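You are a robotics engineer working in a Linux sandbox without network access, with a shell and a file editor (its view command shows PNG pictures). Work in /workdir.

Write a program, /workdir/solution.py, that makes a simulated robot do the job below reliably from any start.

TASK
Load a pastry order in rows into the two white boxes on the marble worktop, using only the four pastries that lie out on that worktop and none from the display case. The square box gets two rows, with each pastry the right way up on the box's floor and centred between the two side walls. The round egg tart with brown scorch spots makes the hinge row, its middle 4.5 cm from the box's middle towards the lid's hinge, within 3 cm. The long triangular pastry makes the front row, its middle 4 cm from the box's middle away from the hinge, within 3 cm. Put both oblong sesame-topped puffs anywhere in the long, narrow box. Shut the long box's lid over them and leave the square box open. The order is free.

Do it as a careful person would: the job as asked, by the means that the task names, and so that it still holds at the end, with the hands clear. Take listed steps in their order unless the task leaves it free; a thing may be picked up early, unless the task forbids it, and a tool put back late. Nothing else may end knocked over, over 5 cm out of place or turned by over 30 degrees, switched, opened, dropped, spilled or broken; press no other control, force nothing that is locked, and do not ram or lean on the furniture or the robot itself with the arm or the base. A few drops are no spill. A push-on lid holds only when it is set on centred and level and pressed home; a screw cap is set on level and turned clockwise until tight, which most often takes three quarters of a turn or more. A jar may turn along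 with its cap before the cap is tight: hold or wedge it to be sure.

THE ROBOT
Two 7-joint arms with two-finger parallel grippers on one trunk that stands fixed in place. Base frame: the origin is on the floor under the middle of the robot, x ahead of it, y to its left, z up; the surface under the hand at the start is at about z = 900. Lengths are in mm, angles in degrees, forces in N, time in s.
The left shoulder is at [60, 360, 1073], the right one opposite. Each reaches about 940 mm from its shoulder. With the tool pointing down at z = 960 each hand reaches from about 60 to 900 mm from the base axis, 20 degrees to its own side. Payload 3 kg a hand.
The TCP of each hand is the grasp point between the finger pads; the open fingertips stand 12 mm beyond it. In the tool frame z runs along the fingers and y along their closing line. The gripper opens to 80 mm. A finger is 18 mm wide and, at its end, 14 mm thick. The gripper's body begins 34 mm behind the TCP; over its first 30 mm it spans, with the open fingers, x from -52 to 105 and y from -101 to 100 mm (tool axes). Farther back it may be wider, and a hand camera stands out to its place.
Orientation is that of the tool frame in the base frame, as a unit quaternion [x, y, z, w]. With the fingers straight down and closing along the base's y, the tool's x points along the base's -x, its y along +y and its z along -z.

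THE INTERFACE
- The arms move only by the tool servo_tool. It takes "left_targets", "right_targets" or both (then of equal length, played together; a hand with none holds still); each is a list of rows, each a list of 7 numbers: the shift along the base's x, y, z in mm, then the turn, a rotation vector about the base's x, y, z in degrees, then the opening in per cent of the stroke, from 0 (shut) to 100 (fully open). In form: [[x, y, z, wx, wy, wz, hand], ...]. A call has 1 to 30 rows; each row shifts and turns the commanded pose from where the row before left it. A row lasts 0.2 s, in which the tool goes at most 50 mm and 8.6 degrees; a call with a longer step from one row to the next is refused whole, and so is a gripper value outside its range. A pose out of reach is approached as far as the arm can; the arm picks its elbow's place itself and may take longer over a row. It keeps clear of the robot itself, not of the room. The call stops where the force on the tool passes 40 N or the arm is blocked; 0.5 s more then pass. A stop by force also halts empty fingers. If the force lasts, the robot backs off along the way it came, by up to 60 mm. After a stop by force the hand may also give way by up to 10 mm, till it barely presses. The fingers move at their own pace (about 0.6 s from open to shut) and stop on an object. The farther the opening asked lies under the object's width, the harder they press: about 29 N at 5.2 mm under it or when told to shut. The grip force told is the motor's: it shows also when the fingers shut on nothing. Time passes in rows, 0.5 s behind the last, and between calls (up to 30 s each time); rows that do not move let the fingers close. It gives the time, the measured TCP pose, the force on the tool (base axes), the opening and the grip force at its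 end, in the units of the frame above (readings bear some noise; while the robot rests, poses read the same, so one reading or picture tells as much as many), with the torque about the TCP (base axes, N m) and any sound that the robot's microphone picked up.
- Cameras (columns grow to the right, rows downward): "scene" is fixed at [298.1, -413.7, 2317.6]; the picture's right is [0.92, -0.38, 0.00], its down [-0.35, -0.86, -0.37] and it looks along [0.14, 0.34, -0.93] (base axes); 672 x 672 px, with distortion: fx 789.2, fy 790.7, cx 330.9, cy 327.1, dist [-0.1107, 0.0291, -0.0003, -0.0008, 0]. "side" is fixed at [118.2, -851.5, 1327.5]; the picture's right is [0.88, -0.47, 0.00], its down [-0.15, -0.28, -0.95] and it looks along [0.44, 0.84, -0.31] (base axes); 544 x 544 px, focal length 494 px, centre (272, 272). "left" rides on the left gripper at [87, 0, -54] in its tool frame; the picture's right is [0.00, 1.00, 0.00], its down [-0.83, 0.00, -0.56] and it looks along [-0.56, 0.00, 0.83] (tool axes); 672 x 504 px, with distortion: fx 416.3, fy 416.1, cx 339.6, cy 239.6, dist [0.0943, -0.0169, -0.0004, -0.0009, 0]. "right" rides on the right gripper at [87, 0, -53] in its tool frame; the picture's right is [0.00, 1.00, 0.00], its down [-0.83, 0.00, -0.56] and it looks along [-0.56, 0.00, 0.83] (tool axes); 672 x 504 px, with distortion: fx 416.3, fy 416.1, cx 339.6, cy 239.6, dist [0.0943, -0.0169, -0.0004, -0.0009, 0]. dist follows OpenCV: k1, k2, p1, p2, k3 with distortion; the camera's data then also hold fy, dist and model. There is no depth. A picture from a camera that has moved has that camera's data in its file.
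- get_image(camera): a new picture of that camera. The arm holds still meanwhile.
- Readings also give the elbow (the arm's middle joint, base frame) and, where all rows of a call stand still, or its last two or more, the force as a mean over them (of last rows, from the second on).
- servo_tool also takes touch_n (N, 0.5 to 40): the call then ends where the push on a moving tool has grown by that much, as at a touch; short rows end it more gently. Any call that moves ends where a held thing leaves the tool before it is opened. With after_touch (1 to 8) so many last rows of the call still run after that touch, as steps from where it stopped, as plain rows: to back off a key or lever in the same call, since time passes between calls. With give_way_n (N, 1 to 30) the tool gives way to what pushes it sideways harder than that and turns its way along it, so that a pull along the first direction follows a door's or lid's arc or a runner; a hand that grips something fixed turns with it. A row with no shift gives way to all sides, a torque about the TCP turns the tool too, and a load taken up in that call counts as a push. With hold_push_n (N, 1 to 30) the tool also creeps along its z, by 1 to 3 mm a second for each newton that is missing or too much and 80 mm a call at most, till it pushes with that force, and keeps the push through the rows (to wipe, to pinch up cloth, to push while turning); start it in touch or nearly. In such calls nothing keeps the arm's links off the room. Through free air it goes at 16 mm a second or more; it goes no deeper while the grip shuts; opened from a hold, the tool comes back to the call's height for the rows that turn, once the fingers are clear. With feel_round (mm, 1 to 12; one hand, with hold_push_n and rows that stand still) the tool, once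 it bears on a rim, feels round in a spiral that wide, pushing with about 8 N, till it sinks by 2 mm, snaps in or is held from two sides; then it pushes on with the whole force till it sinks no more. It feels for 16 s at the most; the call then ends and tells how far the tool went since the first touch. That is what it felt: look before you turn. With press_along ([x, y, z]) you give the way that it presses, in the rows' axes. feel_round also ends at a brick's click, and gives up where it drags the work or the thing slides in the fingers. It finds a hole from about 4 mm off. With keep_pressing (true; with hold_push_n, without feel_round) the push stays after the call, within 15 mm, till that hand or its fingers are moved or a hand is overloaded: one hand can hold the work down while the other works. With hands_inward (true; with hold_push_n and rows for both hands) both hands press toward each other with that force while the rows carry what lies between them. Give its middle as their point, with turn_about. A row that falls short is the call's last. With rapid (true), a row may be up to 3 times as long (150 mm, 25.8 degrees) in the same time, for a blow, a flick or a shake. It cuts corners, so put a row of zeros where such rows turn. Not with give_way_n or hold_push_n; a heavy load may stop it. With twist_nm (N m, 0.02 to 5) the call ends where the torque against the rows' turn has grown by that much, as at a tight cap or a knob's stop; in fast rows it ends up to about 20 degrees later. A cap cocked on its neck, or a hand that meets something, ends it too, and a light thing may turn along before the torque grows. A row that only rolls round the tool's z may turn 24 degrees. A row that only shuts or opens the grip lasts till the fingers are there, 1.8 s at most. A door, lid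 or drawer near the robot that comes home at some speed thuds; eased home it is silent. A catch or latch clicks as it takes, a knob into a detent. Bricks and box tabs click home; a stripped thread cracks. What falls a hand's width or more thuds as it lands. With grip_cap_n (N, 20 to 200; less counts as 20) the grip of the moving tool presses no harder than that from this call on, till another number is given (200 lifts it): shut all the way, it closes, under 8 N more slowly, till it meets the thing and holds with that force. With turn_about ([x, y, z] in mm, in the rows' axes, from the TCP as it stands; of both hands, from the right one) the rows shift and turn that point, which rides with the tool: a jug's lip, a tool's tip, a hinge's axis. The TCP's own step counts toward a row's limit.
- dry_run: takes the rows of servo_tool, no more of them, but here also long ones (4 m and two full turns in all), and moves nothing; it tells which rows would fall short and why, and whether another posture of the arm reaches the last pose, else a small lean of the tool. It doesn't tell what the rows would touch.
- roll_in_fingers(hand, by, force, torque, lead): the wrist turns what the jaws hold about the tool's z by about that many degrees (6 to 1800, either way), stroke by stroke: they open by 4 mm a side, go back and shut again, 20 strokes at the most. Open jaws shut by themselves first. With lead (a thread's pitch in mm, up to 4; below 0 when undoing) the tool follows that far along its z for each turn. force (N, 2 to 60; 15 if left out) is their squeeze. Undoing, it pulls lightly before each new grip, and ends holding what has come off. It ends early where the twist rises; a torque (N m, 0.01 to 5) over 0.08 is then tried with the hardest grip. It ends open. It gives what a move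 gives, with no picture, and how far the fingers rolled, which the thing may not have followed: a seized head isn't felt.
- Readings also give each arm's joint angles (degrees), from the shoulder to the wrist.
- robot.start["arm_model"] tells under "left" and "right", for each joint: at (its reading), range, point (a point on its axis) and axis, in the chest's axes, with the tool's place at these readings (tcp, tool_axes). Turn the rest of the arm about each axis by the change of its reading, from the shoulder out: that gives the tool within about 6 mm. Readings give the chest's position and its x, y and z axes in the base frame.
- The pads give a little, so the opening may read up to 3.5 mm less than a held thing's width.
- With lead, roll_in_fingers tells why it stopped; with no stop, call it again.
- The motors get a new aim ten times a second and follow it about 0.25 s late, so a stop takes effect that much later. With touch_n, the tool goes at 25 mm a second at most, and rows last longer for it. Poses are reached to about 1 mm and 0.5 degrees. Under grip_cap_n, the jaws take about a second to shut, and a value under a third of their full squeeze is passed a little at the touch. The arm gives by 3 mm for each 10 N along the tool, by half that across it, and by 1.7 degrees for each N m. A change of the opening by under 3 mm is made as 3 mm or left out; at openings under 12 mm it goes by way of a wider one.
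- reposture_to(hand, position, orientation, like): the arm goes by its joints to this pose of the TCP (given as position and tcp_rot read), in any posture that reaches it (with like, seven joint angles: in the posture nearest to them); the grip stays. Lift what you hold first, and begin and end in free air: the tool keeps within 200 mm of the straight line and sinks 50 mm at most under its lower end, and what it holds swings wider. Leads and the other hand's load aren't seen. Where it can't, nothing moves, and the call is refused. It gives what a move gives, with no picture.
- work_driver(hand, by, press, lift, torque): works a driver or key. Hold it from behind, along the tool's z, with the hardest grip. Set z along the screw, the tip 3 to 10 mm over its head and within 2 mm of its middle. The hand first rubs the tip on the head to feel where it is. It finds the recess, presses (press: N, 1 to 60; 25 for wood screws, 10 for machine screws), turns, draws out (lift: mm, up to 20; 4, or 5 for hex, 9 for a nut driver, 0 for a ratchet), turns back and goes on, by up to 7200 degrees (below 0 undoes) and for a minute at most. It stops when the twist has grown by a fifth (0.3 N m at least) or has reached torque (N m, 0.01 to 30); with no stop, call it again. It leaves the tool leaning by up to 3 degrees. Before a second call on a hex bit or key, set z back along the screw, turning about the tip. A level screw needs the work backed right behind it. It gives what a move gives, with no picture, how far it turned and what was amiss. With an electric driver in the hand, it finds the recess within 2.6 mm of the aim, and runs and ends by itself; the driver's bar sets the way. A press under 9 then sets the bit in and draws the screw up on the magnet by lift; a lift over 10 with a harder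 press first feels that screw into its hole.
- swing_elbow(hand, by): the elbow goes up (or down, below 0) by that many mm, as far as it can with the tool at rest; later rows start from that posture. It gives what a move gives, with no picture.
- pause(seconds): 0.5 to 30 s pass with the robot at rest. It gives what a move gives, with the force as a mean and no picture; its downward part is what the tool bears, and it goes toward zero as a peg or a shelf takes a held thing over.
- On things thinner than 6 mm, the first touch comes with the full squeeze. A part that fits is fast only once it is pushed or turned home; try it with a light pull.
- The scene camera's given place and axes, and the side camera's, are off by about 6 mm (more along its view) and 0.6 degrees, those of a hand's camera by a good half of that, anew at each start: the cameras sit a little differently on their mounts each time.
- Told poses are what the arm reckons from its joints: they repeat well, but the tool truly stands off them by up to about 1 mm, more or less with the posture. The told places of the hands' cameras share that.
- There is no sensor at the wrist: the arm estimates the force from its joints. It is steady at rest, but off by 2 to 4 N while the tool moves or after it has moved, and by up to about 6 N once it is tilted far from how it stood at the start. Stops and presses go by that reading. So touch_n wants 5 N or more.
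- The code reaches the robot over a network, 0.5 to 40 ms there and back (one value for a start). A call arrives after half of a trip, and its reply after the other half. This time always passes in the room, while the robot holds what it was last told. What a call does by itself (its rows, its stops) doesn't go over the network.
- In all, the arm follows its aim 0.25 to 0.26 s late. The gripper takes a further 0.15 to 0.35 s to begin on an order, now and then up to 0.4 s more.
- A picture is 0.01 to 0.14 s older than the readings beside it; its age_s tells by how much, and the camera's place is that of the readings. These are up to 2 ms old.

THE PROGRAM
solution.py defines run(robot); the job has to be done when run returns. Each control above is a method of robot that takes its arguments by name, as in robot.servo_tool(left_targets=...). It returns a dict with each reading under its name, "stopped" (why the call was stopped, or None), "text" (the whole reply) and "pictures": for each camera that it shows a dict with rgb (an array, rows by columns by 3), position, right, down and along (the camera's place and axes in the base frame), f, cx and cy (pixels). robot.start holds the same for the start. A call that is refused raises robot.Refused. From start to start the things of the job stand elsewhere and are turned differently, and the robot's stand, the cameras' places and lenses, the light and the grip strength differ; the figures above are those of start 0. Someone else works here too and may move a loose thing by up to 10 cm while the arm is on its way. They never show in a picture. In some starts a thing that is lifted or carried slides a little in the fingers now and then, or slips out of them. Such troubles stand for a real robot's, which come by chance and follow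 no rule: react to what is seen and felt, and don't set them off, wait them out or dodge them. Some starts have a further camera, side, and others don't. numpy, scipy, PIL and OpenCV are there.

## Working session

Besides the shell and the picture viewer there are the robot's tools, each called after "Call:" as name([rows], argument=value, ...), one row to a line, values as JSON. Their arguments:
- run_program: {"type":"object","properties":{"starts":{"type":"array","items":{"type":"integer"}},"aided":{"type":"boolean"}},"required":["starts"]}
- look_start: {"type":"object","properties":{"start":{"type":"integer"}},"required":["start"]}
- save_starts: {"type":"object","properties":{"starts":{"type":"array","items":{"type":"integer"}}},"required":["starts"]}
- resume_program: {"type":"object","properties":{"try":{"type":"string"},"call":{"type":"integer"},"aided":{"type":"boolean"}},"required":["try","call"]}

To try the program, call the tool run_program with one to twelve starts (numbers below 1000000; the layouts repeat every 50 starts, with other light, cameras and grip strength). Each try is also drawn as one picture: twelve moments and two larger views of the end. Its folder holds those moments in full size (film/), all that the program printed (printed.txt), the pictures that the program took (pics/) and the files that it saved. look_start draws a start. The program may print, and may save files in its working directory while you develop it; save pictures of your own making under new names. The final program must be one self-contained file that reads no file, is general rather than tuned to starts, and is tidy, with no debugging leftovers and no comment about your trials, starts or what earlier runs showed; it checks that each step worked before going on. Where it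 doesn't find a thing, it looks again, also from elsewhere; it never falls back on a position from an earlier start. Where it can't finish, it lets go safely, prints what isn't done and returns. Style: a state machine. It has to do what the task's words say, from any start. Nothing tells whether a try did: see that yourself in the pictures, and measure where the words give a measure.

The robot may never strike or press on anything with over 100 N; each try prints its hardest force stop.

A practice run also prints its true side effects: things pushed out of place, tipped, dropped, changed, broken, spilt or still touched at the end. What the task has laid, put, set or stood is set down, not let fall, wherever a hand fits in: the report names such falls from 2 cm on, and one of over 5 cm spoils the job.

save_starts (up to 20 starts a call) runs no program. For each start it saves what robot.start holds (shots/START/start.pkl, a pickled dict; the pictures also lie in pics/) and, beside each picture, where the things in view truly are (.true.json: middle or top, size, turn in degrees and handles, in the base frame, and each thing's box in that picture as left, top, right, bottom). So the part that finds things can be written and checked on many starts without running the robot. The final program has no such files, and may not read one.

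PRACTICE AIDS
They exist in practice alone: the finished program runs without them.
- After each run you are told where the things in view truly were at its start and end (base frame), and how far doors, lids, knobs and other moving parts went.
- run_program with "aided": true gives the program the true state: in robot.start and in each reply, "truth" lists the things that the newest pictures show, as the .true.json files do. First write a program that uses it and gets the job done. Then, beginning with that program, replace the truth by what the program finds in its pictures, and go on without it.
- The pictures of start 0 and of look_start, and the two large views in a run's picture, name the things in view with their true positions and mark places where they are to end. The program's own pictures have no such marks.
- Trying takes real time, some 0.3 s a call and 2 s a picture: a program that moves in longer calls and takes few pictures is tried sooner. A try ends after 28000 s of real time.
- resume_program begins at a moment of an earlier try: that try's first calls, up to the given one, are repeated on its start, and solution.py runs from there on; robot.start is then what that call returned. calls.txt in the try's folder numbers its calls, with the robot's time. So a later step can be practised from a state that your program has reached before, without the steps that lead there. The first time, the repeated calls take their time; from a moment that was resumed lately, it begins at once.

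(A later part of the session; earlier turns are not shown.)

```bash
cd /workdir && cat src/d_pastry.py src/e_arm.py
```

```text
# ---------------------------------------------------------------- pastries

class Shape:
    """A kind of pastry: a rounded polygon from above, drawn in by some mm at each height."""

    SPAN, SCALE = 130, 3

    def __init__(self, name, corners, rounding, profile, symmetry):
        self.name, self.symmetry = name, symmetry
        self.levels, self.insets = np.array(profile, float).T
        core = np.zeros((2 * self.SPAN * self.SCALE,) * 2, np.uint8)
        cv2.fillPoly(core, [np.round(np.add(corners, self.SPAN) * self.SCALE).astype(np.int32)], 1)
        inside, outside = (cv2.distanceTransform(m, cv2.DIST_L2, cv2.DIST_MASK_PRECISE) for m in (core, 1 - core))
        self.nearness = self.SPAN + rounding + (np.maximum(inside - 1, 0) - outside) / self.SCALE
        rim = outlines((self.nearness > self.SPAN).astype(np.uint8))[0]
        self.outline = rim[::3 * self.SCALE, 0] / self.SCALE - self.SPAN
        self.girth = norm(self.outline - np.roll(self.outline, 1, axis=0)).sum()
        self.size = np.array([*np.ptp(self.outline, axis=0), self.levels[-1]])
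        self.skin = np.vstack([np.c_[ring, np.full(len(ring), z)] for z, inset in profile for ring in
                               [outlines((self.nearness > self.SPAN + inset).astype(np.uint8))[0][::7 * self.SCALE, 0]
                                / self.SCALE - self.SPAN]])

    def beyond(self, points):
        """How far points (x, y) in the pastry's frame lie outside its outline."""
        return self.SPAN - sample(self.nearness, (points + self.SPAN) * self.SCALE)

    def distance(self, points):
        """Roughly how far points (x, y, z) in the pastry's frame lie outside it."""
        z, half = points[..., 2], self.size[2] / 2
        return np.maximum(self.beyond(points[..., :2]) + np.interp(z, self.levels, self.insets), abs(z - half) - half)

    def misses(self, eye, rays, origins, axes):
        """By how much each ray passes the pastry, for each of its poses; below 0 it goes through."""
        eyes, rays = (eye - origins)[:, None] @ axes, rays @ axes
        reach = (self.levels - eyes[..., 2:]) / np.minimum(rays[..., 2:], -1e-3)
        points = eyes[..., None, :2] + rays[..., None, :2] * reach[..., None]
        return (self.beyond(points) + self.insets).min(-1)


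SESAME = Shape("sesame puff", [(-28, -7), (28, -7), (28, 7), (-28, 7)], 16.8,
               [(3, 1.8), (9, 0), (15, 0), (21, 0.4), (26, 3), (30, 7.5), (34, 13.5), (38, 20)], 180)
TART = Shape("egg tart", [(0, 0)], 36.2, [(3, 13), (18, 4.5), (22, 0.5), (26, 0), (29, 2), (31, 4)], 15)
TRIANGLE = Shape("triangular pastry", [(-72, -31), (0, -33.5), (73, -31.5), (12, 19), (-2, 31.5), (-7, 32), (-19, 21)], 5.2,
                 [(3, 0.5), (8, 0), (13, 0), (18, 3), (23, 6), (28, 11), (32, 17), (36, 26)], 360)


class Silhouette:
    """The outline of a golden patch in a view, as rays, less the parts where something covers it."""

    def __init__(self, view, contour, boxes, level=TABLE + 18):
        pixels = contour[::max(1, len(contour) // 90), 0].astype(float)
        spots = view.ground(pixels, level)
        runs = (np.roll(spots, 2, axis=0) - np.roll(spots, -2, axis=0)) / 4
        clear = np.ones(len(pixels), bool)
        for step in ((4, 0), (-4, 0), (0, 4), (0, -4)):
            clear &= sample(view.free, pixels + step) > 0
            for box in boxes:
                clear &= ~box.hides(view.ground(pixels + step, level), view.eye)
        self.eye, self.spots, self.lengths = view.eye, spots, norm(runs[clear])
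        self.rays = spots[clear] - view.eye
        # The far side is only the horizon of the pastry's top, so it tells less about its place.
        outward = spots[clear] - spots.mean(0)
        slant = np.maximum((outward * self.rays).sum(1) / (norm(outward) * (view.eye[2] - level) + 1), 0)
        self.blur = 1.3 + 1.5 * norm(spots.mean(0) - view.eye) / view.focal[0] + 1.5 * np.minimum(slant, 3)
        normals = np.cross(runs[clear], UP)[:, :2]
        self.weight = normals.T / ((self.lengths + 0.01) * self.blur ** 4) @ normals + 1e-3 * np.eye(2)
        self.floor = floor_at(spots.mean(0), boxes)
        self.area = cv2.contourArea(spots[:, :2].astype(np.float32))

    def rate(self, shape, origins, axes, slack=1.0):
        """For each pose, the share of the shape's outline that this one follows."""
        miss, blur = shape.misses(self.eye, self.rays, origins, axes), self.blur * slack
        worth = 1.5 * np.exp(-(miss / blur) ** 2 / 2) - np.where(miss > 3 * blur, 0.15 * (miss < 30), 0.5)
        return worth @ self.lengths / shape.girth

    def fit(self, shape, near=None, within=np.inf):
        """The place (x, y, yaw) on the worktop at which the shape matches best, and its rating."""
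        def rate(places, slack):
            return self.rate(shape, places * [1, 1, 0] + self.floor * UP, spin(UP, places[:, 2]), slack)

        low, high = self.spots.min(0), self.spots.max(0)
        seeds = np.array(list(itertools.product(np.arange(low[0], high[0], 9), np.arange(low[1], high[1], 9),
                                                range(0, shape.symmetry, 15))))
        if near is not None:
            seeds = seeds[norm(seeds[:, :2] - near[:2]) < within]
        if len(seeds) == 0 or len(self.rays) < 10:
            return None, 0.0
        place, _ = climb(lambda p: rate(p, 2), seeds[rate(seeds, 3).argmax()], [3, 3, 5], 2)
        return climb(lambda p: rate(p, 1), place, [1, 1, 1.5], 4)


def silhouettes(view, boxes):
    found = [Silhouette(view, contour, boxes) for contour in outlines(view.baked) if len(contour) > 40]
    return [s for s in found if 700 < s.area < 25000 and np.ptp(s.spots, axis=0).max() < 320]


class Pastry:
    def __init__(self, shape, place):
        self.shape, self.failures, self.oversize = shape, Counter(), 0
        self.expect(place)

    def expect(self, place):
        self.place, self.weight = place, np.zeros((2, 2))

    def see(self, place, weight):
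        """Take in a sighting; earlier ones still count if they agree with it."""
        shift = (place - self.place)[:2]
        self.weight = weight + 0.7 * self.weight * (norm(shift) < 8)
        turn = 0 if self.shape is TART else wrap(place[2] - self.place[2], self.shape.symmetry)
        self.place = self.place + np.r_[np.linalg.solve(self.weight, weight @ shift), turn]

    @property
    def foot(self):
        return np.r_[self.place[:2], TABLE]

    @property
    def skin(self):
        return placed(self.shape.skin, self.place)


def find_pastries(views, boxes, wanted):
    """The wanted pastries that the views agree on; views agree only on what lies on the worktop."""
    sightings = [(shape, *s.fit(shape), s.weight) for view in views for s in silhouettes(view, boxes)
                 for shape in dict.fromkeys(wanted)]
    sightings = sorted((s for s in sightings if s[2] > 0.3), key=lambda s: s[2])
    rated = []
    for shape, place, rating, _ in sightings:
        same = [(p, r, w) for s, p, r, w in sightings if s is shape and math.dist(p[:2], place[:2]) < 15]
        if rating > (0.5 if len(same) > 1 else 0.7):
            pastry = Pastry(shape, place)
            for other, _, weight in same:
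                pastry.see(other, weight)
            rated.append((rating + sum(r ** 3 for _, r, _ in same), pastry))
    found, wanted = [], list(wanted)
    for _, pastry in sorted(rated, key=lambda r: -r[0]):
        if pastry.shape in wanted and all(norm((p.skin - pastry.foot)[:, :2]).min() > 15
                                          and norm(p.foot - pastry.foot) > 35 for p in found):
            wanted.remove(pastry.shape)
            found.append(pastry)
    return found


# ---------------------------------------------------------------- arms

# A pose is (x, y, z, yaw, pitch, roll). With the last three at 0 the fingers point down and the
# camera is on the robot's side; yaw is not wrapped, so it also tells which way the wrist is wound.
OPEN, TOUCH, BRISK, GENTLE = 80.0, 7.0, 90.0, 35.0
CAMERA, GAZE = np.array([87.0, 0.0, -54.0]), np.array([-0.56, 0.0, 0.83])
# Blocks as (x0, x1, y0, y1, z0, z1) in the tool frame, mirrored in y; the fingers' y counts from the pad.
FINGER_BLOCKS = np.array([(-9, 9, 0, 15, -7, 11), (-10, 10, 4, 21, -16, -6), (-10, 10, 10, 26, -36, -15)], float)
HAND_BLOCKS = np.array([(-17, 17, -102, 102, -60, -34), (-23, 23, -102, 102, -108, -55), (-52, 0, -17, 17, -84, -44),
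                        (-44, 44, -30, 30, -160, -108)], float)
HAND_RODS = (((93, 0, -63), (92, 0, -63), 20), ((20, 0, -96), (85, 0, -68), 8), ((0, 0, -140), (0, 0, -260), 46))


def tool_axes(poses):
    poses = np.asarray(poses, float)
    return spin(UP, poses[..., 3]) @ np.diag([-1.0, 1, -1]) @ spin((0, 1, 0), poses[..., 4]) @ spin((1, 0, 0), poses[..., 5])


def shifted(pose, shift):
    return pose + np.r_[shift, 0, 0, 0]


def at_height(pose, z):
    return np.r_[pose[:2], z, pose[3:]]


def between(poses, step, turn):
    """The poses, with more put in so that none is more than a step or a turn from the next."""
    dense = [poses[0]]
    for a, b in zip(poses, poses[1:]):
        count = max(1, math.ceil(max(norm((b - a)[:3]) / step, abs(b - a)[3:].sum() / turn)))
        dense += list(np.linspace(a, b, count + 1)[1:])
    return np.array(dense)


def rod_distance(points, a, b):
    offset, rod = points - a, b - a
    share = np.clip((offset * rod).sum(-1) / (rod * rod).sum(-1), 0, 1)
    return norm(offset - share[..., None] * rod)


def eased(stopped):
    """Whether a move was stopped because the grip eased; only a look tells whether the load has gone."""
    return "left the tool" in (stopped or "")


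class Arm:
    """One arm: its kinematics and bulk, its moves and its camera."""

    def __init__(self, robot, hand):
        self.robot, self.hand, self.side = robot, hand, 1 if hand == "left" else -1
        model, chest = robot.start["arm_model"][hand], np.array(robot.start["chest axes"])
        origin = np.array(robot.start["chest position"])
        self.rest, self.limits = np.array(model["at"]), np.array(model["range"])
        self.pivots, self.axles = np.array(model["point"]) @ chest + origin, np.array(model["axis"]) @ chest
        self.axles /= norm(self.axles)[:, None]
        self.rest_tcp = np.array(model["tcp"]) @ chest + origin
        self.rest_axes = Rotation.from_matrix((np.array(model["tool_axes"]) @ chest).T).as_matrix()
        self.shoulder = self.pivots[0]
        self.rods = HAND_RODS + (((0, 0, -130), (0, 64 * self.side, -130), 32),)
        self.mount = np.zeros((2, 3))
        self.note(robot.start)
        self.aim, self.asked = self.pose, min(self.gap, OPEN)

    def winding(self, pose):
        """By how many half turns the pose has the wrist wound from the middle of its range."""
        return (pose[3] - bearing(pose[:3] - self.shoulder) - self.side * self.limits[6].mean()) / 180

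    def wound(self, pose):
        """The pose with its yaw taken into the range that the wrist can turn through."""
        return pose - np.array([0, 0, 0, 360, 0, 0]) * round(self.winding(pose) / 2)

    def lookout(self, angle, from_behind=False):
        """A pose high over the worktop, so many degrees outward from straight ahead of the shoulder."""
        radius, rise, turn, pitch = (640, 430, 180, 20) if from_behind else (410, 460, 0, 13)
        spot = self.shoulder + radius * heading(self.side * angle)
        return self.wound(np.r_[spot[:2], TABLE + rise, self.side * angle + turn, pitch, 0])

    def chain(self, joints):
        turn, shift = np.tile(np.eye(3), (len(joints), 1, 1)), np.zeros((len(joints), 3))
        pivots, axles = [], []
        for j, (pivot, axle) in enumerate(zip(self.pivots, self.axles)):
            pivots.append(turn @ pivot + shift)
            axles.append(turn @ axle)
            turn = turn @ spin(axle, joints[:, j] - self.rest[j])
            shift = pivots[-1] - turn @ pivot
        return turn @ self.rest_tcp + shift, turn @ self.rest_axes, np.stack(pivots, 1), np.stack(axles, 1)

    def solve(self, poses):
        """Joint angles with the elbow up for each pose, and whether they reach it with room to spare."""
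        out = poses[:, :3] - self.shoulder
        azimuth, goal = np.degrees(np.arctan2(out[:, 1], out[:, 0])), tool_axes(poses)
        joints = np.tile([0.0, 20, 0, 95, 0, 100, 0], (len(poses), 1))
        joints[:, 0], joints[:, 6] = -self.side * azimuth, self.side * (poses[:, 3] - azimuth)
        for _ in range(14):
            tcp, axes, pivots, axles = self.chain(joints)
            error = np.hstack([(poses[:, :3] - tcp) / 300, np.cross(axes, goal, axis=1).sum(2) / 2])
            effect = np.dstack([np.cross(axles, tcp[:, None] - pivots) / 300, axles])
            effect[:, 2] = 0
            step = (effect @ np.linalg.solve(effect.transpose(0, 2, 1) @ effect + 1e-3 * np.eye(6), error[..., None]))[..., 0]
            joints += np.degrees(step / np.maximum(1, abs(step).max(1, keepdims=True) / 0.5))
        spare = np.minimum(joints - self.limits[:, 0], self.limits[:, 1] - joints).min(1)
        return joints, (norm(error) < 0.003) & (spare > 4) & (joints[:, 3] > 40)

    def clearance(self, poses, gap, obstacles, load=None):
        """Least distance of the hand, wrist, forearm and load from the obstacle points, for each pose."""
        joints, reached = self.solve(poses)
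        _, axes, pivots, axles = self.chain(joints)
        blocks = np.vstack([FINGER_BLOCKS + np.array([0, 0, 1, 1, 0, 0]) * gap / 2, HAND_BLOCKS]).astype(np.float32)
        corners = np.array([[(x, side * y, z) for side in (-1, 1) for x, y, z in itertools.product(*block.reshape(3, 2))]
                            for block in blocks])
        room = np.full(len(poses), -99.0)
        for i in np.flatnonzero(reached):
            tcp, up = poses[i, :3], axes[i, 2]
            points = obstacles - tcp
            points = (points[(points[:, 2] > -60) & (norm(points[:, :2]) < 150 + np.maximum(points[:, 2], 0))] @ axes[i]).astype(np.float32)
            tips, *others = tcp[2] - TABLE + np.r_[(corners @ up).min(1), np.dot(HAND_RODS[0][0], up) - HAND_RODS[0][2]]
            least = min(4 * tips + 10, *others)  # The fingertips alone may skim the worktop.
            if len(points):
                x, y, z = points[:, :1], abs(points[:, 1:2]), points[:, 2:]
                over = [np.maximum(blocks[:, 2 * k] - v, v - blocks[:, 2 * k + 1]) for k, v in enumerate((x, y, z))]
                deepest = np.maximum.reduce(over).min()
                least = min(least, deepest if deepest < 0 else np.sqrt(sum(np.maximum(o, 0) ** 2 for o in over).min()))
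                wrist, back = (pivots[i, 5] - tcp) @ axes[i], axles[i, 4] @ axes[i]
                back = back * np.sign(axles[i, 4] @ (pivots[i, 3] - pivots[i, 5]))
                aside = self.side * np.cross(wrist, UP) / norm(wrist[:2])
                rods = self.rods + (() if points[:, 2].min() > -110 else (
                    (wrist * UP, wrist, 52), (wrist, wrist + 80 * aside, 59),
                    (wrist + 88 * aside, wrist + 80 * aside + 150 * back, 48),
                    (wrist + 45 * aside + 180 * back, wrist + 300 * back, 62)))
                for a, b, radius in rods:
                    least = min(least, rod_distance(points, np.float32(a), np.float32(b)).min() - radius)
                if load is not None:
                    least = min(least, load.distance(points))
            room[i] = min(least, 30)
        return room

    def note(self, reply):
        self.gap, self.squeeze = reply[self.hand + "_finger_gap"], reply[self.hand + "_grasp_force"]
        self.support = reply[self.hand + "_ft_force"][2]
        self.tcp = np.array(reply[self.hand + "_position"], float)
        self.axes = Rotation.from_quat(reply[self.hand + "_tcp_rot"]).as_matrix()
        yaw, pitch, roll = Rotation.from_matrix(self.axes @ np.diag([-1.0, 1, -1])).as_euler("ZYX", degrees=True)
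        about = bearing(self.tcp - self.shoulder) + self.side * reply[self.hand + "_joint angles"][6]
        self.pose = np.r_[self.tcp, about + wrap(yaw - about), pitch, -roll]

    def servo(self, rows, **options):
        rows = [[*map(float, row), float(self.asked / OPEN * 100)] for row in rows]
        reply = self.robot.servo_tool(**{self.hand + "_targets": rows}, **options)
        self.note(reply)
        return reply["stopped"]

    def follow(self, goal, speed, touch=None):
        """Go straight to a pose. Gives the reason if a force stopped the hand on the way."""
        for _ in range(8):
            poses = between([self.aim, goal], speed * 0.2, min(8.0, speed / 15))
            axes = Rotation.from_matrix(tool_axes(poses))
            rows = np.hstack([np.diff(poses[:, :3], axis=0), (axes[1:] * axes[:-1].inv()).as_rotvec(degrees=True)])
            calls = (self.servo(rows[i:i + 30], **({"touch_n": touch} if touch else {})) for i in range(0, len(rows), 30))
            stopped = next(filter(None, calls), None)
            off = self.pose - goal
            self.aim = self.pose if stopped or norm(off[:3]) > 2 or norm(off[3:]) > 1.5 else goal
            if not eased(stopped):
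                break
        return stopped

    def go(self, goal, speed):
        stopped = self.follow(goal, speed)
        if not stopped and self.aim is not goal:
            stopped = self.follow(goal, speed / 2)
        if stopped or norm(self.pose - goal) > 6:
            raise Trouble(f"the {self.hand} hand did not get there: {stopped or 'out of reach'}")

    def lower(self, goal, speed, touch=TOUCH):
        """Go to a pose, stopping at a touch. Tells whether the hand got there."""
        self.follow(goal, speed, touch)
        return norm(self.tcp - goal[:3]) < 4

    def wedge(self, gap):
        """Rise, set the jaws to a gap and ease them down the pastry's sides. Tells whether they got back down.

        This presses soft food much less than closing the jaws on it does.
        """
        z = self.aim[2]
        self.go(shifted(self.aim, 27 * UP), GENTLE)
        self.jaws(gap)
        self.asked += 1.0  # Too small a change to move the jaws; it keeps them from clamping once they touch.
        free = self.support
        for _ in range(25):
            if self.tcp[2] < z + 0.8 or self.aim[2] < z - 3 or self.support - free > 15:
                break
            self.step_down(min(2.5, self.tcp[2] - z))
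        self.wait(0.5)
        return self.tcp[2] < z + 3.5

    def bear_down(self, force, depth):
        """Go down in tiny steps till the fingertips bear on something with a force. Tells whether they do."""
        readings = []
        for _ in range(round(depth / 0.7)):
            self.step_down(0.7)
            readings.append(self.support)
            if self.support - np.percentile(readings, 40) > force:
                self.wait(0.6)
                if self.support - np.percentile(readings, 40) > force:
                    return True
        return False

    def step_down(self, step):
        stopped = self.servo([(0, 0, -step, 0, 0, 0)])
        self.aim = self.pose if stopped else shifted(self.aim, -step * UP)

    def swing(self, *poses):
        """Go through poses in free air by the joints, which keeps the elbow up."""
        for pose, joints in zip(poses, self.solve(np.array(poses))[0]):
            for _ in range(4):
                reply = self.robot.reposture_to(hand=self.hand, position=pose[:3].tolist(), like=joints.tolist(),
                                                orientation=Rotation.from_matrix(tool_axes(pose)).as_quat().tolist())
                self.note(reply)
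                if not eased(reply["stopped"]):
                    break
            self.aim = self.pose
            if norm(self.pose - pose) > 15:
                raise Trouble(f"the {self.hand} arm was held up")
        self.wait(0.6)
        self.aim = self.pose

    def jaws(self, gap, settle=1.0):
        if gap != self.asked:
            self.asked = gap
            self.servo([np.zeros(6)])
            self.wait(settle)

    def wait(self, seconds):
        self.note(self.robot.pause(seconds=seconds))

    def pinch(self):
        """The force between the jaws, as a mean of the noisy readings."""
        total = self.squeeze
        for _ in range(4):
            self.wait(0.5)
            total += self.squeeze
        return total / 5

    def look(self):
        picture = self.robot.get_image(camera=self.hand)["pictures"][self.hand]
        return View(picture, self.tcp, self.axes, self.gap, self.mount)

    def pan(self, poses):
        """Views from poses high over the worktop; the hand then goes back to rest."""
        views = []
        for pose in poses:
            self.swing(pose)
            views.append(self.look())
        self.swing(self.lookout(45))
        return views
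```

```bash
cd /workdir && cat src/f_plan.py
```

```text
# ---------------------------------------------------------------- the worktop

class Load:
    """A pastry in the hand: its pose in the tool frame, and the pattern that it showed when gripped."""

    BLURS = (9.0, 2.5)

    def __init__(self, shape, foot, yaw, view):
        self.shape = shape
        self.origin, self.axes = (foot - view.tcp) @ view.axes, view.axes.T @ spin(UP, yaw)
        self.seat, self.level = self.origin, self.axes[:, 2]
        pixels = np.argwhere((cv2.dilate(view.baked, disc(14)) & cv2.erode(view.free, disc(12)))[::8, ::8])[:, ::-1] * 8
        if len(pixels) < 50:
            raise Trouble(f"the {shape.name} does not show between the fingers")
        points = (view.eye - foot + view.rays(pixels)[:, None] * np.arange(25, 170)[:, None]) @ spin(UP, yaw)
        distances = np.maximum(shape.distance(points), 0)
        near = distances.min(1) < 8
        self.points = points[near, distances[near].argmin(1)]
        self.pattern = {blur: sample(view.detail(blur), pixels[near]) for blur in self.BLURS}

    @property
    def steady(self):
        """Whether the pastry has neither tilted nor sunk much since it was gripped."""
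        return self.level @ self.axes[:, 2] > math.cos(math.radians(14)) and (self.seat - self.origin) @ self.level < 9

    def distance(self, points):
        return self.shape.distance((points - self.origin) @ self.axes).min()

    def track(self, view, top):
        """Follow the pastry's slide and tilt between the fingers. Tells whether it is still seen there."""
        details = {blur: view.detail(blur) for blur in self.BLURS}
        shown = np.flatnonzero(~top.hides((self.points @ self.axes.T + self.origin) @ view.axes.T + view.tcp - 4 * UP, view.eye))

        def moved(changes):
            turns = spin((0, 1, 0), changes[:, 3]) @ spin(UP, changes[:, 4])
            return changes[:, :3] + turns @ self.origin, turns @ self.axes

        def rate(changes, blur, chosen=shown):
            origins, axes = moved(changes)
            pixels = view.pixel((self.points[chosen] @ axes.transpose(0, 2, 1) + origins[:, None]) @ view.axes.T + view.tcp)
            seen, pattern = sample(details[blur], pixels), self.pattern[blur][chosen]
            return seen @ pattern / (norm(seen) * norm(pattern) + 1e-6) - abs(changes).sum(1) / 400

        coarse, fine = self.BLURS
        seeds = np.array(list(itertools.product(range(-16, 17, 2), (-2, 0, 2), range(0, 13, 2), range(-24, 25, 4), (0,))), float)
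        seed = seeds[rate(seeds, coarse, shown[::1 + len(shown) // 300]).argmax()]
        rough, likeness = climb(lambda c: rate(c, coarse), seed, [1, 1, 1, 2, 2], 2)
        exact, rating = climb(lambda c: rate(c, fine), rough, [0.4, 0.4, 0.4, 0.8, 0.8], 2)
        if likeness > 0.55:
            (self.origin,), (self.axes,) = moved((exact if rating > 0.4 else rough)[None])
        return likeness > 0.55

    def pose_for(self, place, floor, like):
        """The hand's pose, leaning like the given one, that sets the pastry down at a place."""
        pose = like.copy()
        if self.shape is not TART:
            pose[3] += wrap(place[2] - bearing(tool_axes(pose) @ self.axes[:, 0]), 180)
        middle = self.shape.size[2] / 2 * UP
        pose[:3] = np.r_[place[:2], floor + 1] + middle - tool_axes(pose) @ (self.origin + self.axes @ middle)
        pose[2] = max(pose[2], like[2])
        return pose


def lattice(start, goal, pitch, spread):
    """Poses all round two given ones, turned like them or in between; with a spread, also beyond them and upright."""
    turns = list(between([start, goal], np.inf, pitch / 1.5)[:, 3:])
    if spread:
        turns += [turn * [1, 0, 0] for turn in turns] + [end[3:] + [side * spread, 0, 0] for end in (start, goal) for side in (-1, 1)]
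    spots = [level_grid(np.minimum(start, goal) - 220, np.maximum(start, goal) + 250, pitch, z) for z in (105, 200, 270, 355)]
    exits = [shifted(end, far * way) for end in (start, goal) for far in (30, 70, 120, 180)
             for way in (UP, *(heading(end[3] + turn) for turn in range(0, 360, 45)))]
    return np.array(exits + [(*spot, *turn) for spot in np.reshape(spots, (-1, 3)) for turn in turns])


class Worktop:
    """What is known to be where, and the ways for a hand to move among it."""

    def __init__(self):
        self.square, self.long = Box("square box", 180, 180, 50, 115), Box("long box", 190, 100, 52, 98)
        self.boxes = (self.square, self.long)
        self.pastries = []
        self.clutter = np.zeros((0, 3))
        self.feet = np.zeros((0, 3))
        self.ahead = 0.0

    def find_wall(self, views):
        """Direction and distance of the wall, from the dark joint along its foot."""
        grid = level_grid(self.feet.min(0) - 100, self.feet.max(0) + 450, 4, 0)
        dark, looks = np.zeros((2, *grid.shape[:2]))
        for view in views:
            seen = view.shows(view.free, grid)
            dark += seen * np.tanh(sample(cv2.morphologyEx(view.shade, cv2.MORPH_BLACKHAT, disc(5)), view.pixel(grid)) / 0.3)
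            looks += seen
        lines = []
        for ahead in bearing(self.feet.min(0) + self.feet.max(0)) + np.arange(-40, 40, 0.4):
            front = (self.feet @ heading(ahead)).min()
            steps = np.maximum((grid @ heading(ahead) - front - 400) // 4, 0).astype(int).ravel()
            profile = np.bincount(steps, dark.ravel()) / (np.bincount(steps, looks.ravel()) + 300)
            contrast = profile[5:-4] - np.maximum(profile[1:-8], profile[9:])
            lines.append((contrast.max(), ahead, front + 422 + 4 * contrast.argmax()))
        return max(lines)[1:]

    def chart(self, views):
        """Note where there surely is worktop, what else stands on it, and the wall behind."""
        frames = [placed(box.wire(box.lid, 10)[0], box.place) for box in self.boxes]
        things = np.vstack([p.skin for p in self.pastries] + frames)
        self.feet = np.vstack([self.feet, things[things[:, 2] < TABLE + 5]])
        self.ahead, wall = self.find_wall(views)
        wall = max(wall - 15, (things @ heading(self.ahead)).max() + 60)
        found = [placed(np.array([(wall, y, z) for y in range(-800, 800, 30) for z in range(0, 400, 30)]), (0, 0, self.ahead))]
        low, high = self.feet.min(0) - 300, self.feet.max(0) + 300
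        found += [self.carve(views, [view.dark | view.baked for view in views], level_grid(low, high, 6, z), 3) for z in (30, 55, 80)]
        found += [self.carve(views, [view.red for view in views], level_grid(low, high, 6, z), 0) for z in (12, 26)]
        found = np.vstack(found)
        self.clutter = found[(KDTree(things).query(found)[0] > 15) & ~np.any([box.covers(found, 5) for box in self.boxes], axis=0)
                             & (found @ heading(self.ahead) > (self.feet @ heading(self.ahead)).min() - 40)]

    def carve(self, views, masks, grid, least):
        """The outline of the points that nearly all views show within their masks, less the known pastries."""
        points = grid.reshape(-1, 3)
        looks, hits = np.zeros((2, len(points)))
        for view, mask in zip(views, masks):
            mask = cv2.dilate(mask, disc(2))
            for pastry in self.pastries:
                cv2.fillConvexPoly(mask, cv2.convexHull(np.int32(view.pixel(pastry.skin).clip(-2000, 2000))), 0)
            seen = view.shows(view.free, points) & ~self.hides(points, view.eye)
            looks += seen
            hits += seen & view.shows(mask, points)
        solid = cv2.morphologyEx(np.uint8(hits > 0.74 * looks).reshape(grid.shape[:2]), cv2.MORPH_OPEN, disc(least))
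        return grid[solid > cv2.erode(solid, disc(1))]

    def move_box(self, box, place):
        """Take a box to stand at another place, and with it what lies inside."""
        for pastry in self.pastries:
            if box.covers(pastry.foot, -15):
                spot = placed(box.local(pastry.foot)[None], place)[0]
                pastry.expect(np.r_[spot[:2], pastry.place[2] + wrap(place[2] - box.place[2])])
        box.place = place

    def others(self, box):
        return [other for other in self.boxes if other is not box]

    def hides(self, points, eye):
        return np.any([box.hides(points, eye) for box in self.boxes], axis=0)

    def supports(self, places, margin):
        """Whether places lie, by a margin, within the strip of worktop on which things were seen."""
        feet, spots = (points[..., :2] @ spin(UP, self.ahead)[:2, :2] for points in (self.feet, places))
        return (np.minimum(spots - feet.min(0), feet.max(0) - spots) + [0, 130]).min(-1) > margin

    def obstacles(self, without=None):
        """Points of all that a hand must keep off, but for one pastry or for one box's lid."""
        parts = [self.clutter] + [p.skin for p in self.pastries if p is not without]
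        return np.vstack(parts + [box.skin(box.panels(box.lid)[:4 if box is without else 6]) for box in self.boxes])

    def route(self, arm, start, goal, obstacles, load=None):
        """Poses that lead from start to goal in straight lines; a load stays low and over the worktop."""
        ends = np.array([start, goal])
        own = np.maximum(arm.clearance(ends, arm.gap, obstacles, load), -8)

        def clear(poses):
            needed = (own - 2 + norm(poses[:, None, :3] - ends[:, :3]) / 12).min(1)
            return arm.clearance(poses, arm.gap, obstacles, load) >= np.minimum(needed, 16)

        def cheapest(poses, reach, toll):
            poses = np.vstack([ends, poses])
            tree = KDTree(poses * [1, 1, 1, 1.5, 1.5, 1.5])
            legs = tree.sparse_distance_matrix(tree, reach, output_type="coo_matrix")
            risks = self.risk(poses[:, :3]) if load else np.ones(len(poses))
            legs.data = (legs.data + toll) * (risks[legs.row] + risks[legs.col])
            return poses[cheapest_path(legs.tocsr(), lambda a, b: clear(between(poses[[a, b]], 18, 8)[1:]).all())]

        path = cheapest(np.zeros((0, 6)), np.inf, 1)
        for pitch, spread in ((90, 0), (55, 0), (55, 40))[bool(load):]:
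            if len(path) == 0:
                poses = lattice(start, goal, pitch, spread)
                path = cheapest(poses[clear(poses)], 2 * pitch + 5, 5)
        if len(path) == 0:
            raise Trouble(f"no free way for the {arm.hand} hand")
        return cheapest(path[1:-1], np.inf, 60)

    def risk(self, points):
        """How bad it would be to lose a pastry at each of the points."""
        return (points[:, 2] - TABLE) / 200 + 3 * ~self.supports(points, 0) + sum(0.3 * box.covers(points, 30) for box in self.boxes)

    def viewpoint(self, arms, points, distances, views, lowest):
        """The arm and pose that best show the points, from another side than the given views do."""
        middle, obstacles, options = points.mean(0), self.obstacles(), []
        for arm in arms:
            poses = np.array([(0, 0, 0, yaw, pitch, 0) for yaw in range(0, 360, 30) for pitch in (-15, 5, 25)], float)
            poses = np.array([arm.wound(shifted(pose, middle - tool_axes(pose) @ (CAMERA + GAZE * distance)))
                              for pose in poses for distance in distances])
            for pose in poses[(arm.clearance(poses, OPEN, obstacles) > 25) & (poses[:, 2] > lowest)]:
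                axes = tool_axes(pose)
                eye = pose[:3] + axes @ CAMERA
                fresh = min([norm(axes @ GAZE - view.frame[2]) for view in views] + [0.6])
                effort = norm(pose - arm.aim) / 4000 + norm(eye - middle) / 1000
                options.append((fresh - self.hides(points, eye).mean() - effort, arm, pose))
        if not options:
            raise Trouble("no place to look from")
        return max(options, key=lambda option: option[0])[1:]


# ---------------------------------------------------------------- plans

class Means(Enum):
    LIFT = auto()
    PUSH = auto()
    DRAG = auto()


@dataclass(frozen=True)
class Grip:
    """Where the fingers go in a pastry's frame, their openings, and the heights, turns and leans that will do."""
    means: Means
    x: float
    y: float
    heights: tuple
    wide: float
    release: float
    snug: float = 0
    holding: float = 0
    turns: tuple = (0, 180)
    rolls: tuple = (0,)

    @cached_property
    def holds(self):
        """(cost, (pitch, roll)), the surest hold first."""
        return sorted((abs(pitch) / 6 + abs(roll), (pitch, roll)) for pitch in PITCHES for roll in self.rolls)

    def pose(self, place, z, turn, hold):
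        return np.r_[placed(np.array([[self.x, self.y, 0]]), place)[0, :2], z, place[2] + turn, hold]

    def run_up(self, place):
        """How the fingers travel before a push meets the pastry."""
        return 6.0 * heading(place[2] + self.turns[0]) * (self.means is Means.PUSH)


def pushing(shape, way, gap=34):
    """The grip in which the sides of both fingers touch a pastry to push it that way."""
    faces = np.array([(9, side * (gap / 2 + y), 0) for side in (-1, 1) for y in (0, 12)]) @ spin(UP, -way)
    back = next(d for d in range(120, 0, -1) if shape.beyond((faces - d * heading(way))[:, :2]).min() < 0)
    return Grip(Means.PUSH, *(-back * heading(way))[:2], (22, 27), gap, gap, turns=(way, way + 180))


PITCHES = (0, -5, -9, -13, -18, -25, -33, 8, 16, 25, 33, 42, 52)
ROLLS, ALL_ROUND = (0, -5, 5, -10, 10), tuple(range(0, 360, 15))
LIFTS = {SESAME: Grip(Means.LIFT, 0, 0, (20, 23), wide=52, release=52, snug=47, holding=41.6, rolls=ROLLS),
         TART: Grip(Means.LIFT, 0, 0, (21, 24), wide=80, release=77, snug=73, holding=65.3, turns=ALL_ROUND),
         TRIANGLE: Grip(Means.LIFT, -3, 0, (14, 16), wide=80, release=77, snug=75, holding=64.8, rolls=ROLLS[:3])}
PUSHES = {SESAME: [pushing(SESAME, way) for way in (90, -90)] + [pushing(SESAME, way, 20) for way in (0, 180)],
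          TART: [pushing(TART, way) for way in range(0, 360, 45)],
          TRIANGLE: [pushing(TRIANGLE, way) for way in (90, -90)]}
DRAGS = {SESAME: Grip(Means.DRAG, 0, 0, (44,), wide=20, release=20),
         TART: Grip(Means.DRAG, 0, 0, (40,), wide=24, release=24, turns=ALL_ROUND),
         TRIANGLE: Grip(Means.DRAG, 0, -8, (44,), wide=16, release=16, turns=ALL_ROUND)}


def way_out(pose, boxed=False):
    """The poses by which a hand rises from a pastry; it looks from the last of them."""
    return np.array([pose, shifted(pose, 30 * UP), shifted(pose, 30 * UP + (55 * UP if boxed else -40 * tool_axes(pose)[:, 2]))])


def tightness(room):
    return np.where(room < 0.5, np.inf, np.maximum(9 - room, 0) ** 2 / 8)


@dataclass
class Stand:
    """A hand's pose at a pastry that lies at a place."""
    cost: float
    arm: Arm
    hold: tuple
    pose: np.ndarray
    place: np.ndarray


@dataclass
class Move:
    """A pastry's move, into its box (boxed) or to another place; the cost includes the moves that must follow."""
    cost: float
    pastry: Pastry
    grip: Grip
    pick: Stand
    put: Stand
    boxed: bool

    def place_under(self, pose):
        """The place over which the pastry is while the hand has this pose."""
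        return self.pick.place + (pose - self.pick.pose)[[0, 1, 3]]


class Planner:
    """Finds the next move for one pastry."""

    def __init__(self, top, arms, pastry):
        self.top, self.arms, self.pastry, self.shape = top, arms, pastry, pastry.shape
        self.grip, self.obstacles = LIFTS[pastry.shape], top.obstacles(pastry)

    @cached_property
    def targets(self):
        """Free places in its box at which the pastry may be set down, each with a cost."""
        if self.shape is SESAME:
            box, options = self.top.long, [(side * x, 0, 90, abs(x - 37) / 4) for side in (-1, 1) for x in (37, 40, 33)]
        elif self.shape is TART:
            box, options = self.top.square, [(x, y, 90, abs(x) / 2 + (45 - y) / 3) for x in (0, -8, 8) for y in (45, 40, 35)]
        else:
            box, options = self.top.square, [(0, -21, turn, 0) for turn in (0, 180)]
        places = [(np.r_[box.at(x, y)[:2], box.place[2] + turn], cost) for x, y, turn, cost in options]
        return [(place, cost) for place, cost in places if self.elbow_room(place) > 0]

    def stand(self, arm, grip, hold, places, gap, boxed=False, near=None):
        """The cheapest way to stand at any of the places with this hold, or None."""
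        turns = [turn for turn in grip.turns if not boxed or abs(wrap(turn, 180)) < 20]
        heights = grip.heights[0] + np.arange(0, 10, 3) if boxed else grip.heights
        options = [(cost + (z - heights[0]) / 2, arm.wound(grip.pose(place, floor_at(place, self.top.boxes) + z, turn, hold)), place)
                   for (place, cost), turn, z in itertools.product(places, turns, heights)]
        if near is not None:
            options = [min(options, key=lambda option: norm(option[1] - near))]
        costs, poses, places = map(np.array, zip(*options))
        if norm(poses[:, :2] - arm.shoulder[:2]).min() > 880:
            return None
        room = arm.clearance(poses, gap, self.obstacles)
        costs = costs + np.array([arm.winding(pose) for pose in poses]) ** 4 + (30 - room) / 40
        best, limit = None, np.inf
        for i in np.argsort(costs + tightness(room)):
            if costs[i] + tightness(room[i]) >= limit:
                break
            way = way_out(poses[i], boxed)
            cost = costs[i] + tightness(arm.clearance(between(way, 14, 10), gap, self.obstacles).min())
            if cost < limit and not boxed:
                cost += self.blindness(way[0 if grip.means is Means.LIFT else 1], places[i])
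            if cost < limit:
                best, limit = Stand(cost, arm, hold, poses[i], places[i]), cost
        return best

    def blindness(self, pose, place):
        """The cost of the boxes hiding the pastry's near half from the hand's camera."""
        skin, eye = placed(self.shape.skin, place), pose[:3] + tool_axes(pose) @ CAMERA
        hidden = self.top.hides(skin[np.argsort(norm(skin - eye))[:len(skin) // 2]], eye).mean()
        return 20 * hidden ** 2 if hidden < 0.5 else np.inf

    def pick(self, arm, grip, hold, near=None):
        place = self.pastry.place - grip.run_up(self.pastry.place)
        return self.stand(arm, grip, hold, [(place, 0)], grip.wide, near=near)

    def put(self, arm, hold):
        return self.stand(arm, self.grip, hold, self.targets, self.grip.release, boxed=True)

    def cheapest(self, grip, stand, spread):
        """What stand(arm, hold) gives for the holds that cost at most a spread more than each arm's best."""
        found = []
        for arm in self.arms:
            limit = np.inf
            for cost, hold in grip.holds:
                cost += 2 * self.pastry.failures[arm, hold]
                if cost < limit and (option := stand(arm, hold)):
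                    option.cost += cost
                    limit = min(limit, option.cost + spread)
                    found.append(option)
        return sorted(found, key=lambda option: option.cost)

    @cached_property
    def puts(self):
        return self.cheapest(self.grip, self.put, 4) if self.targets else []

    def direct(self):
        """The move that brings the pastry into its box in one go, or None."""
        best, limit = None, np.inf
        for put in self.puts:
            if put.cost < limit and (pick := self.pick(put.arm, self.grip, put.hold)) and pick.cost + put.cost < limit:
                limit = pick.cost + put.cost
                best = Move(limit, self.pastry, self.grip, pick, put, True)
        return best

    def slide(self, grip, pick, place, margin):
        """The move that slides the pastry straight to a place, or None if something is in the way."""
        turn = pick.pose[3] - pick.place[2]
        start, end = (grip.pose(p, pick.pose[2], turn, pick.hold) for p in (self.pastry.place, place))
        room = pick.arm.clearance(between([start, *way_out(end)], 12, 6), grip.release, self.obstacles).min()
        gaps = [self.elbow_room(p) for p in np.linspace(self.pastry.place, place, 12)]
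        if room > 0.5 and min(gaps) > min(gaps[0] - 1, margin):
            put = Stand(tightness(room) + 3 * (grip.means is Means.DRAG), pick.arm, pick.hold, end, place)
            return Move(pick.cost + put.cost, self.pastry, grip, pick, put, False)
        return None

    def elbow_room(self, place):
        low = self.obstacles[self.obstacles[:, 2] < TABLE + 40]
        return self.shape.beyond(((low - np.r_[place[:2], 0]) @ spin(UP, place[2]))[:, :2]).min()

    def landing(self, move, over):
        """The pose straight under a given one in which the carried pastry can be set down, or None."""
        place = move.place_under(over)
        pose = at_height(over, move.pick.pose[2] + floor_at(place, self.top.boxes) - floor_at(move.pick.place, self.top.boxes))
        room = move.pick.arm.clearance(between([over, pose], 14, 10), self.grip.release, self.obstacles).min()
        return pose if room > 0.5 and self.top.supports(place, 20) and self.elbow_room(place) > 7 else None

    def nudge(self, spot):
        """The move that pushes the pastry, which lies in its box, up to a spot; or None."""
        place = self.pastry.place
        grip = max(PUSHES[self.shape], key=lambda g: g.run_up(place) @ (spot - self.pastry.foot))
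        picks = self.cheapest(grip, lambda arm, hold: self.pick(arm, grip, hold), 1)
        goal = np.r_[spot[:2], place[2] + wrap(self.top.square.place[2] - place[2], 180) * (self.shape is TRIANGLE)]
        return next(filter(None, (self.slide(grip, pick, goal, -3) for pick in picks)), None)

    def staging(self):
        """A move to a place on the worktop from where the pastry can go into its box, or None."""
        start = self.pastry.place
        puts = [put for arm in self.arms for put in [p for p in self.puts if p.arm is arm][:4]]
        grips = [self.grip, *PUSHES[self.shape], DRAGS[self.shape]]
        picks = [(grip, pick) for grip in grips
                 for pick in self.cheapest(grip, lambda arm, hold, g=grip: self.pick(arm, g, hold), 1)[:3]]
        steps = [(far / 40 + abs(turn) / 20, far * heading(start[2] + way) + turn * UP)
                 for far in (25, 45, 70, 100, 130, 170, 220, 280) for way in range(0, 360, 15)
                 for turn in ((0,) if self.shape is TART else (0, -20, 20, -45, 45, 90))]
        best, limit = None, np.inf
        for cost, step in sorted(steps, key=lambda s: s[0]) if puts and picks else ():
            place = start + step
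            if cost + min(p.cost for p in puts) + min(p.cost for _, p in picks) >= limit:
                break
            if not self.top.supports(place, 20) or self.elbow_room(place) < 12:
                continue
            onward = [(put, self.stand(put.arm, self.grip, put.hold, [(place, 0)], self.grip.wide + 10)) for put in puts]
            cost += min((put.cost + 3 * pick.cost for put, pick in onward if pick), default=np.inf)
            for grip, pick in picks:
                if cost + pick.cost >= limit:
                    continue
                if grip.means is Means.LIFT:
                    put = self.stand(pick.arm, grip, pick.hold, [(place, 0)], grip.release)
                    move = put and Move(pick.cost + put.cost, self.pastry, grip, pick, put, False)
                else:
                    ahead = grip.means is Means.DRAG or abs(wrap(bearing(step) - bearing(grip.run_up(start)))) < 16
                    move = ahead and step[2] == 0 and self.slide(grip, pick, place, 4)
                if move and cost + move.cost < limit:
                    move.cost += cost
                    best, limit = move, move.cost
        return best
```

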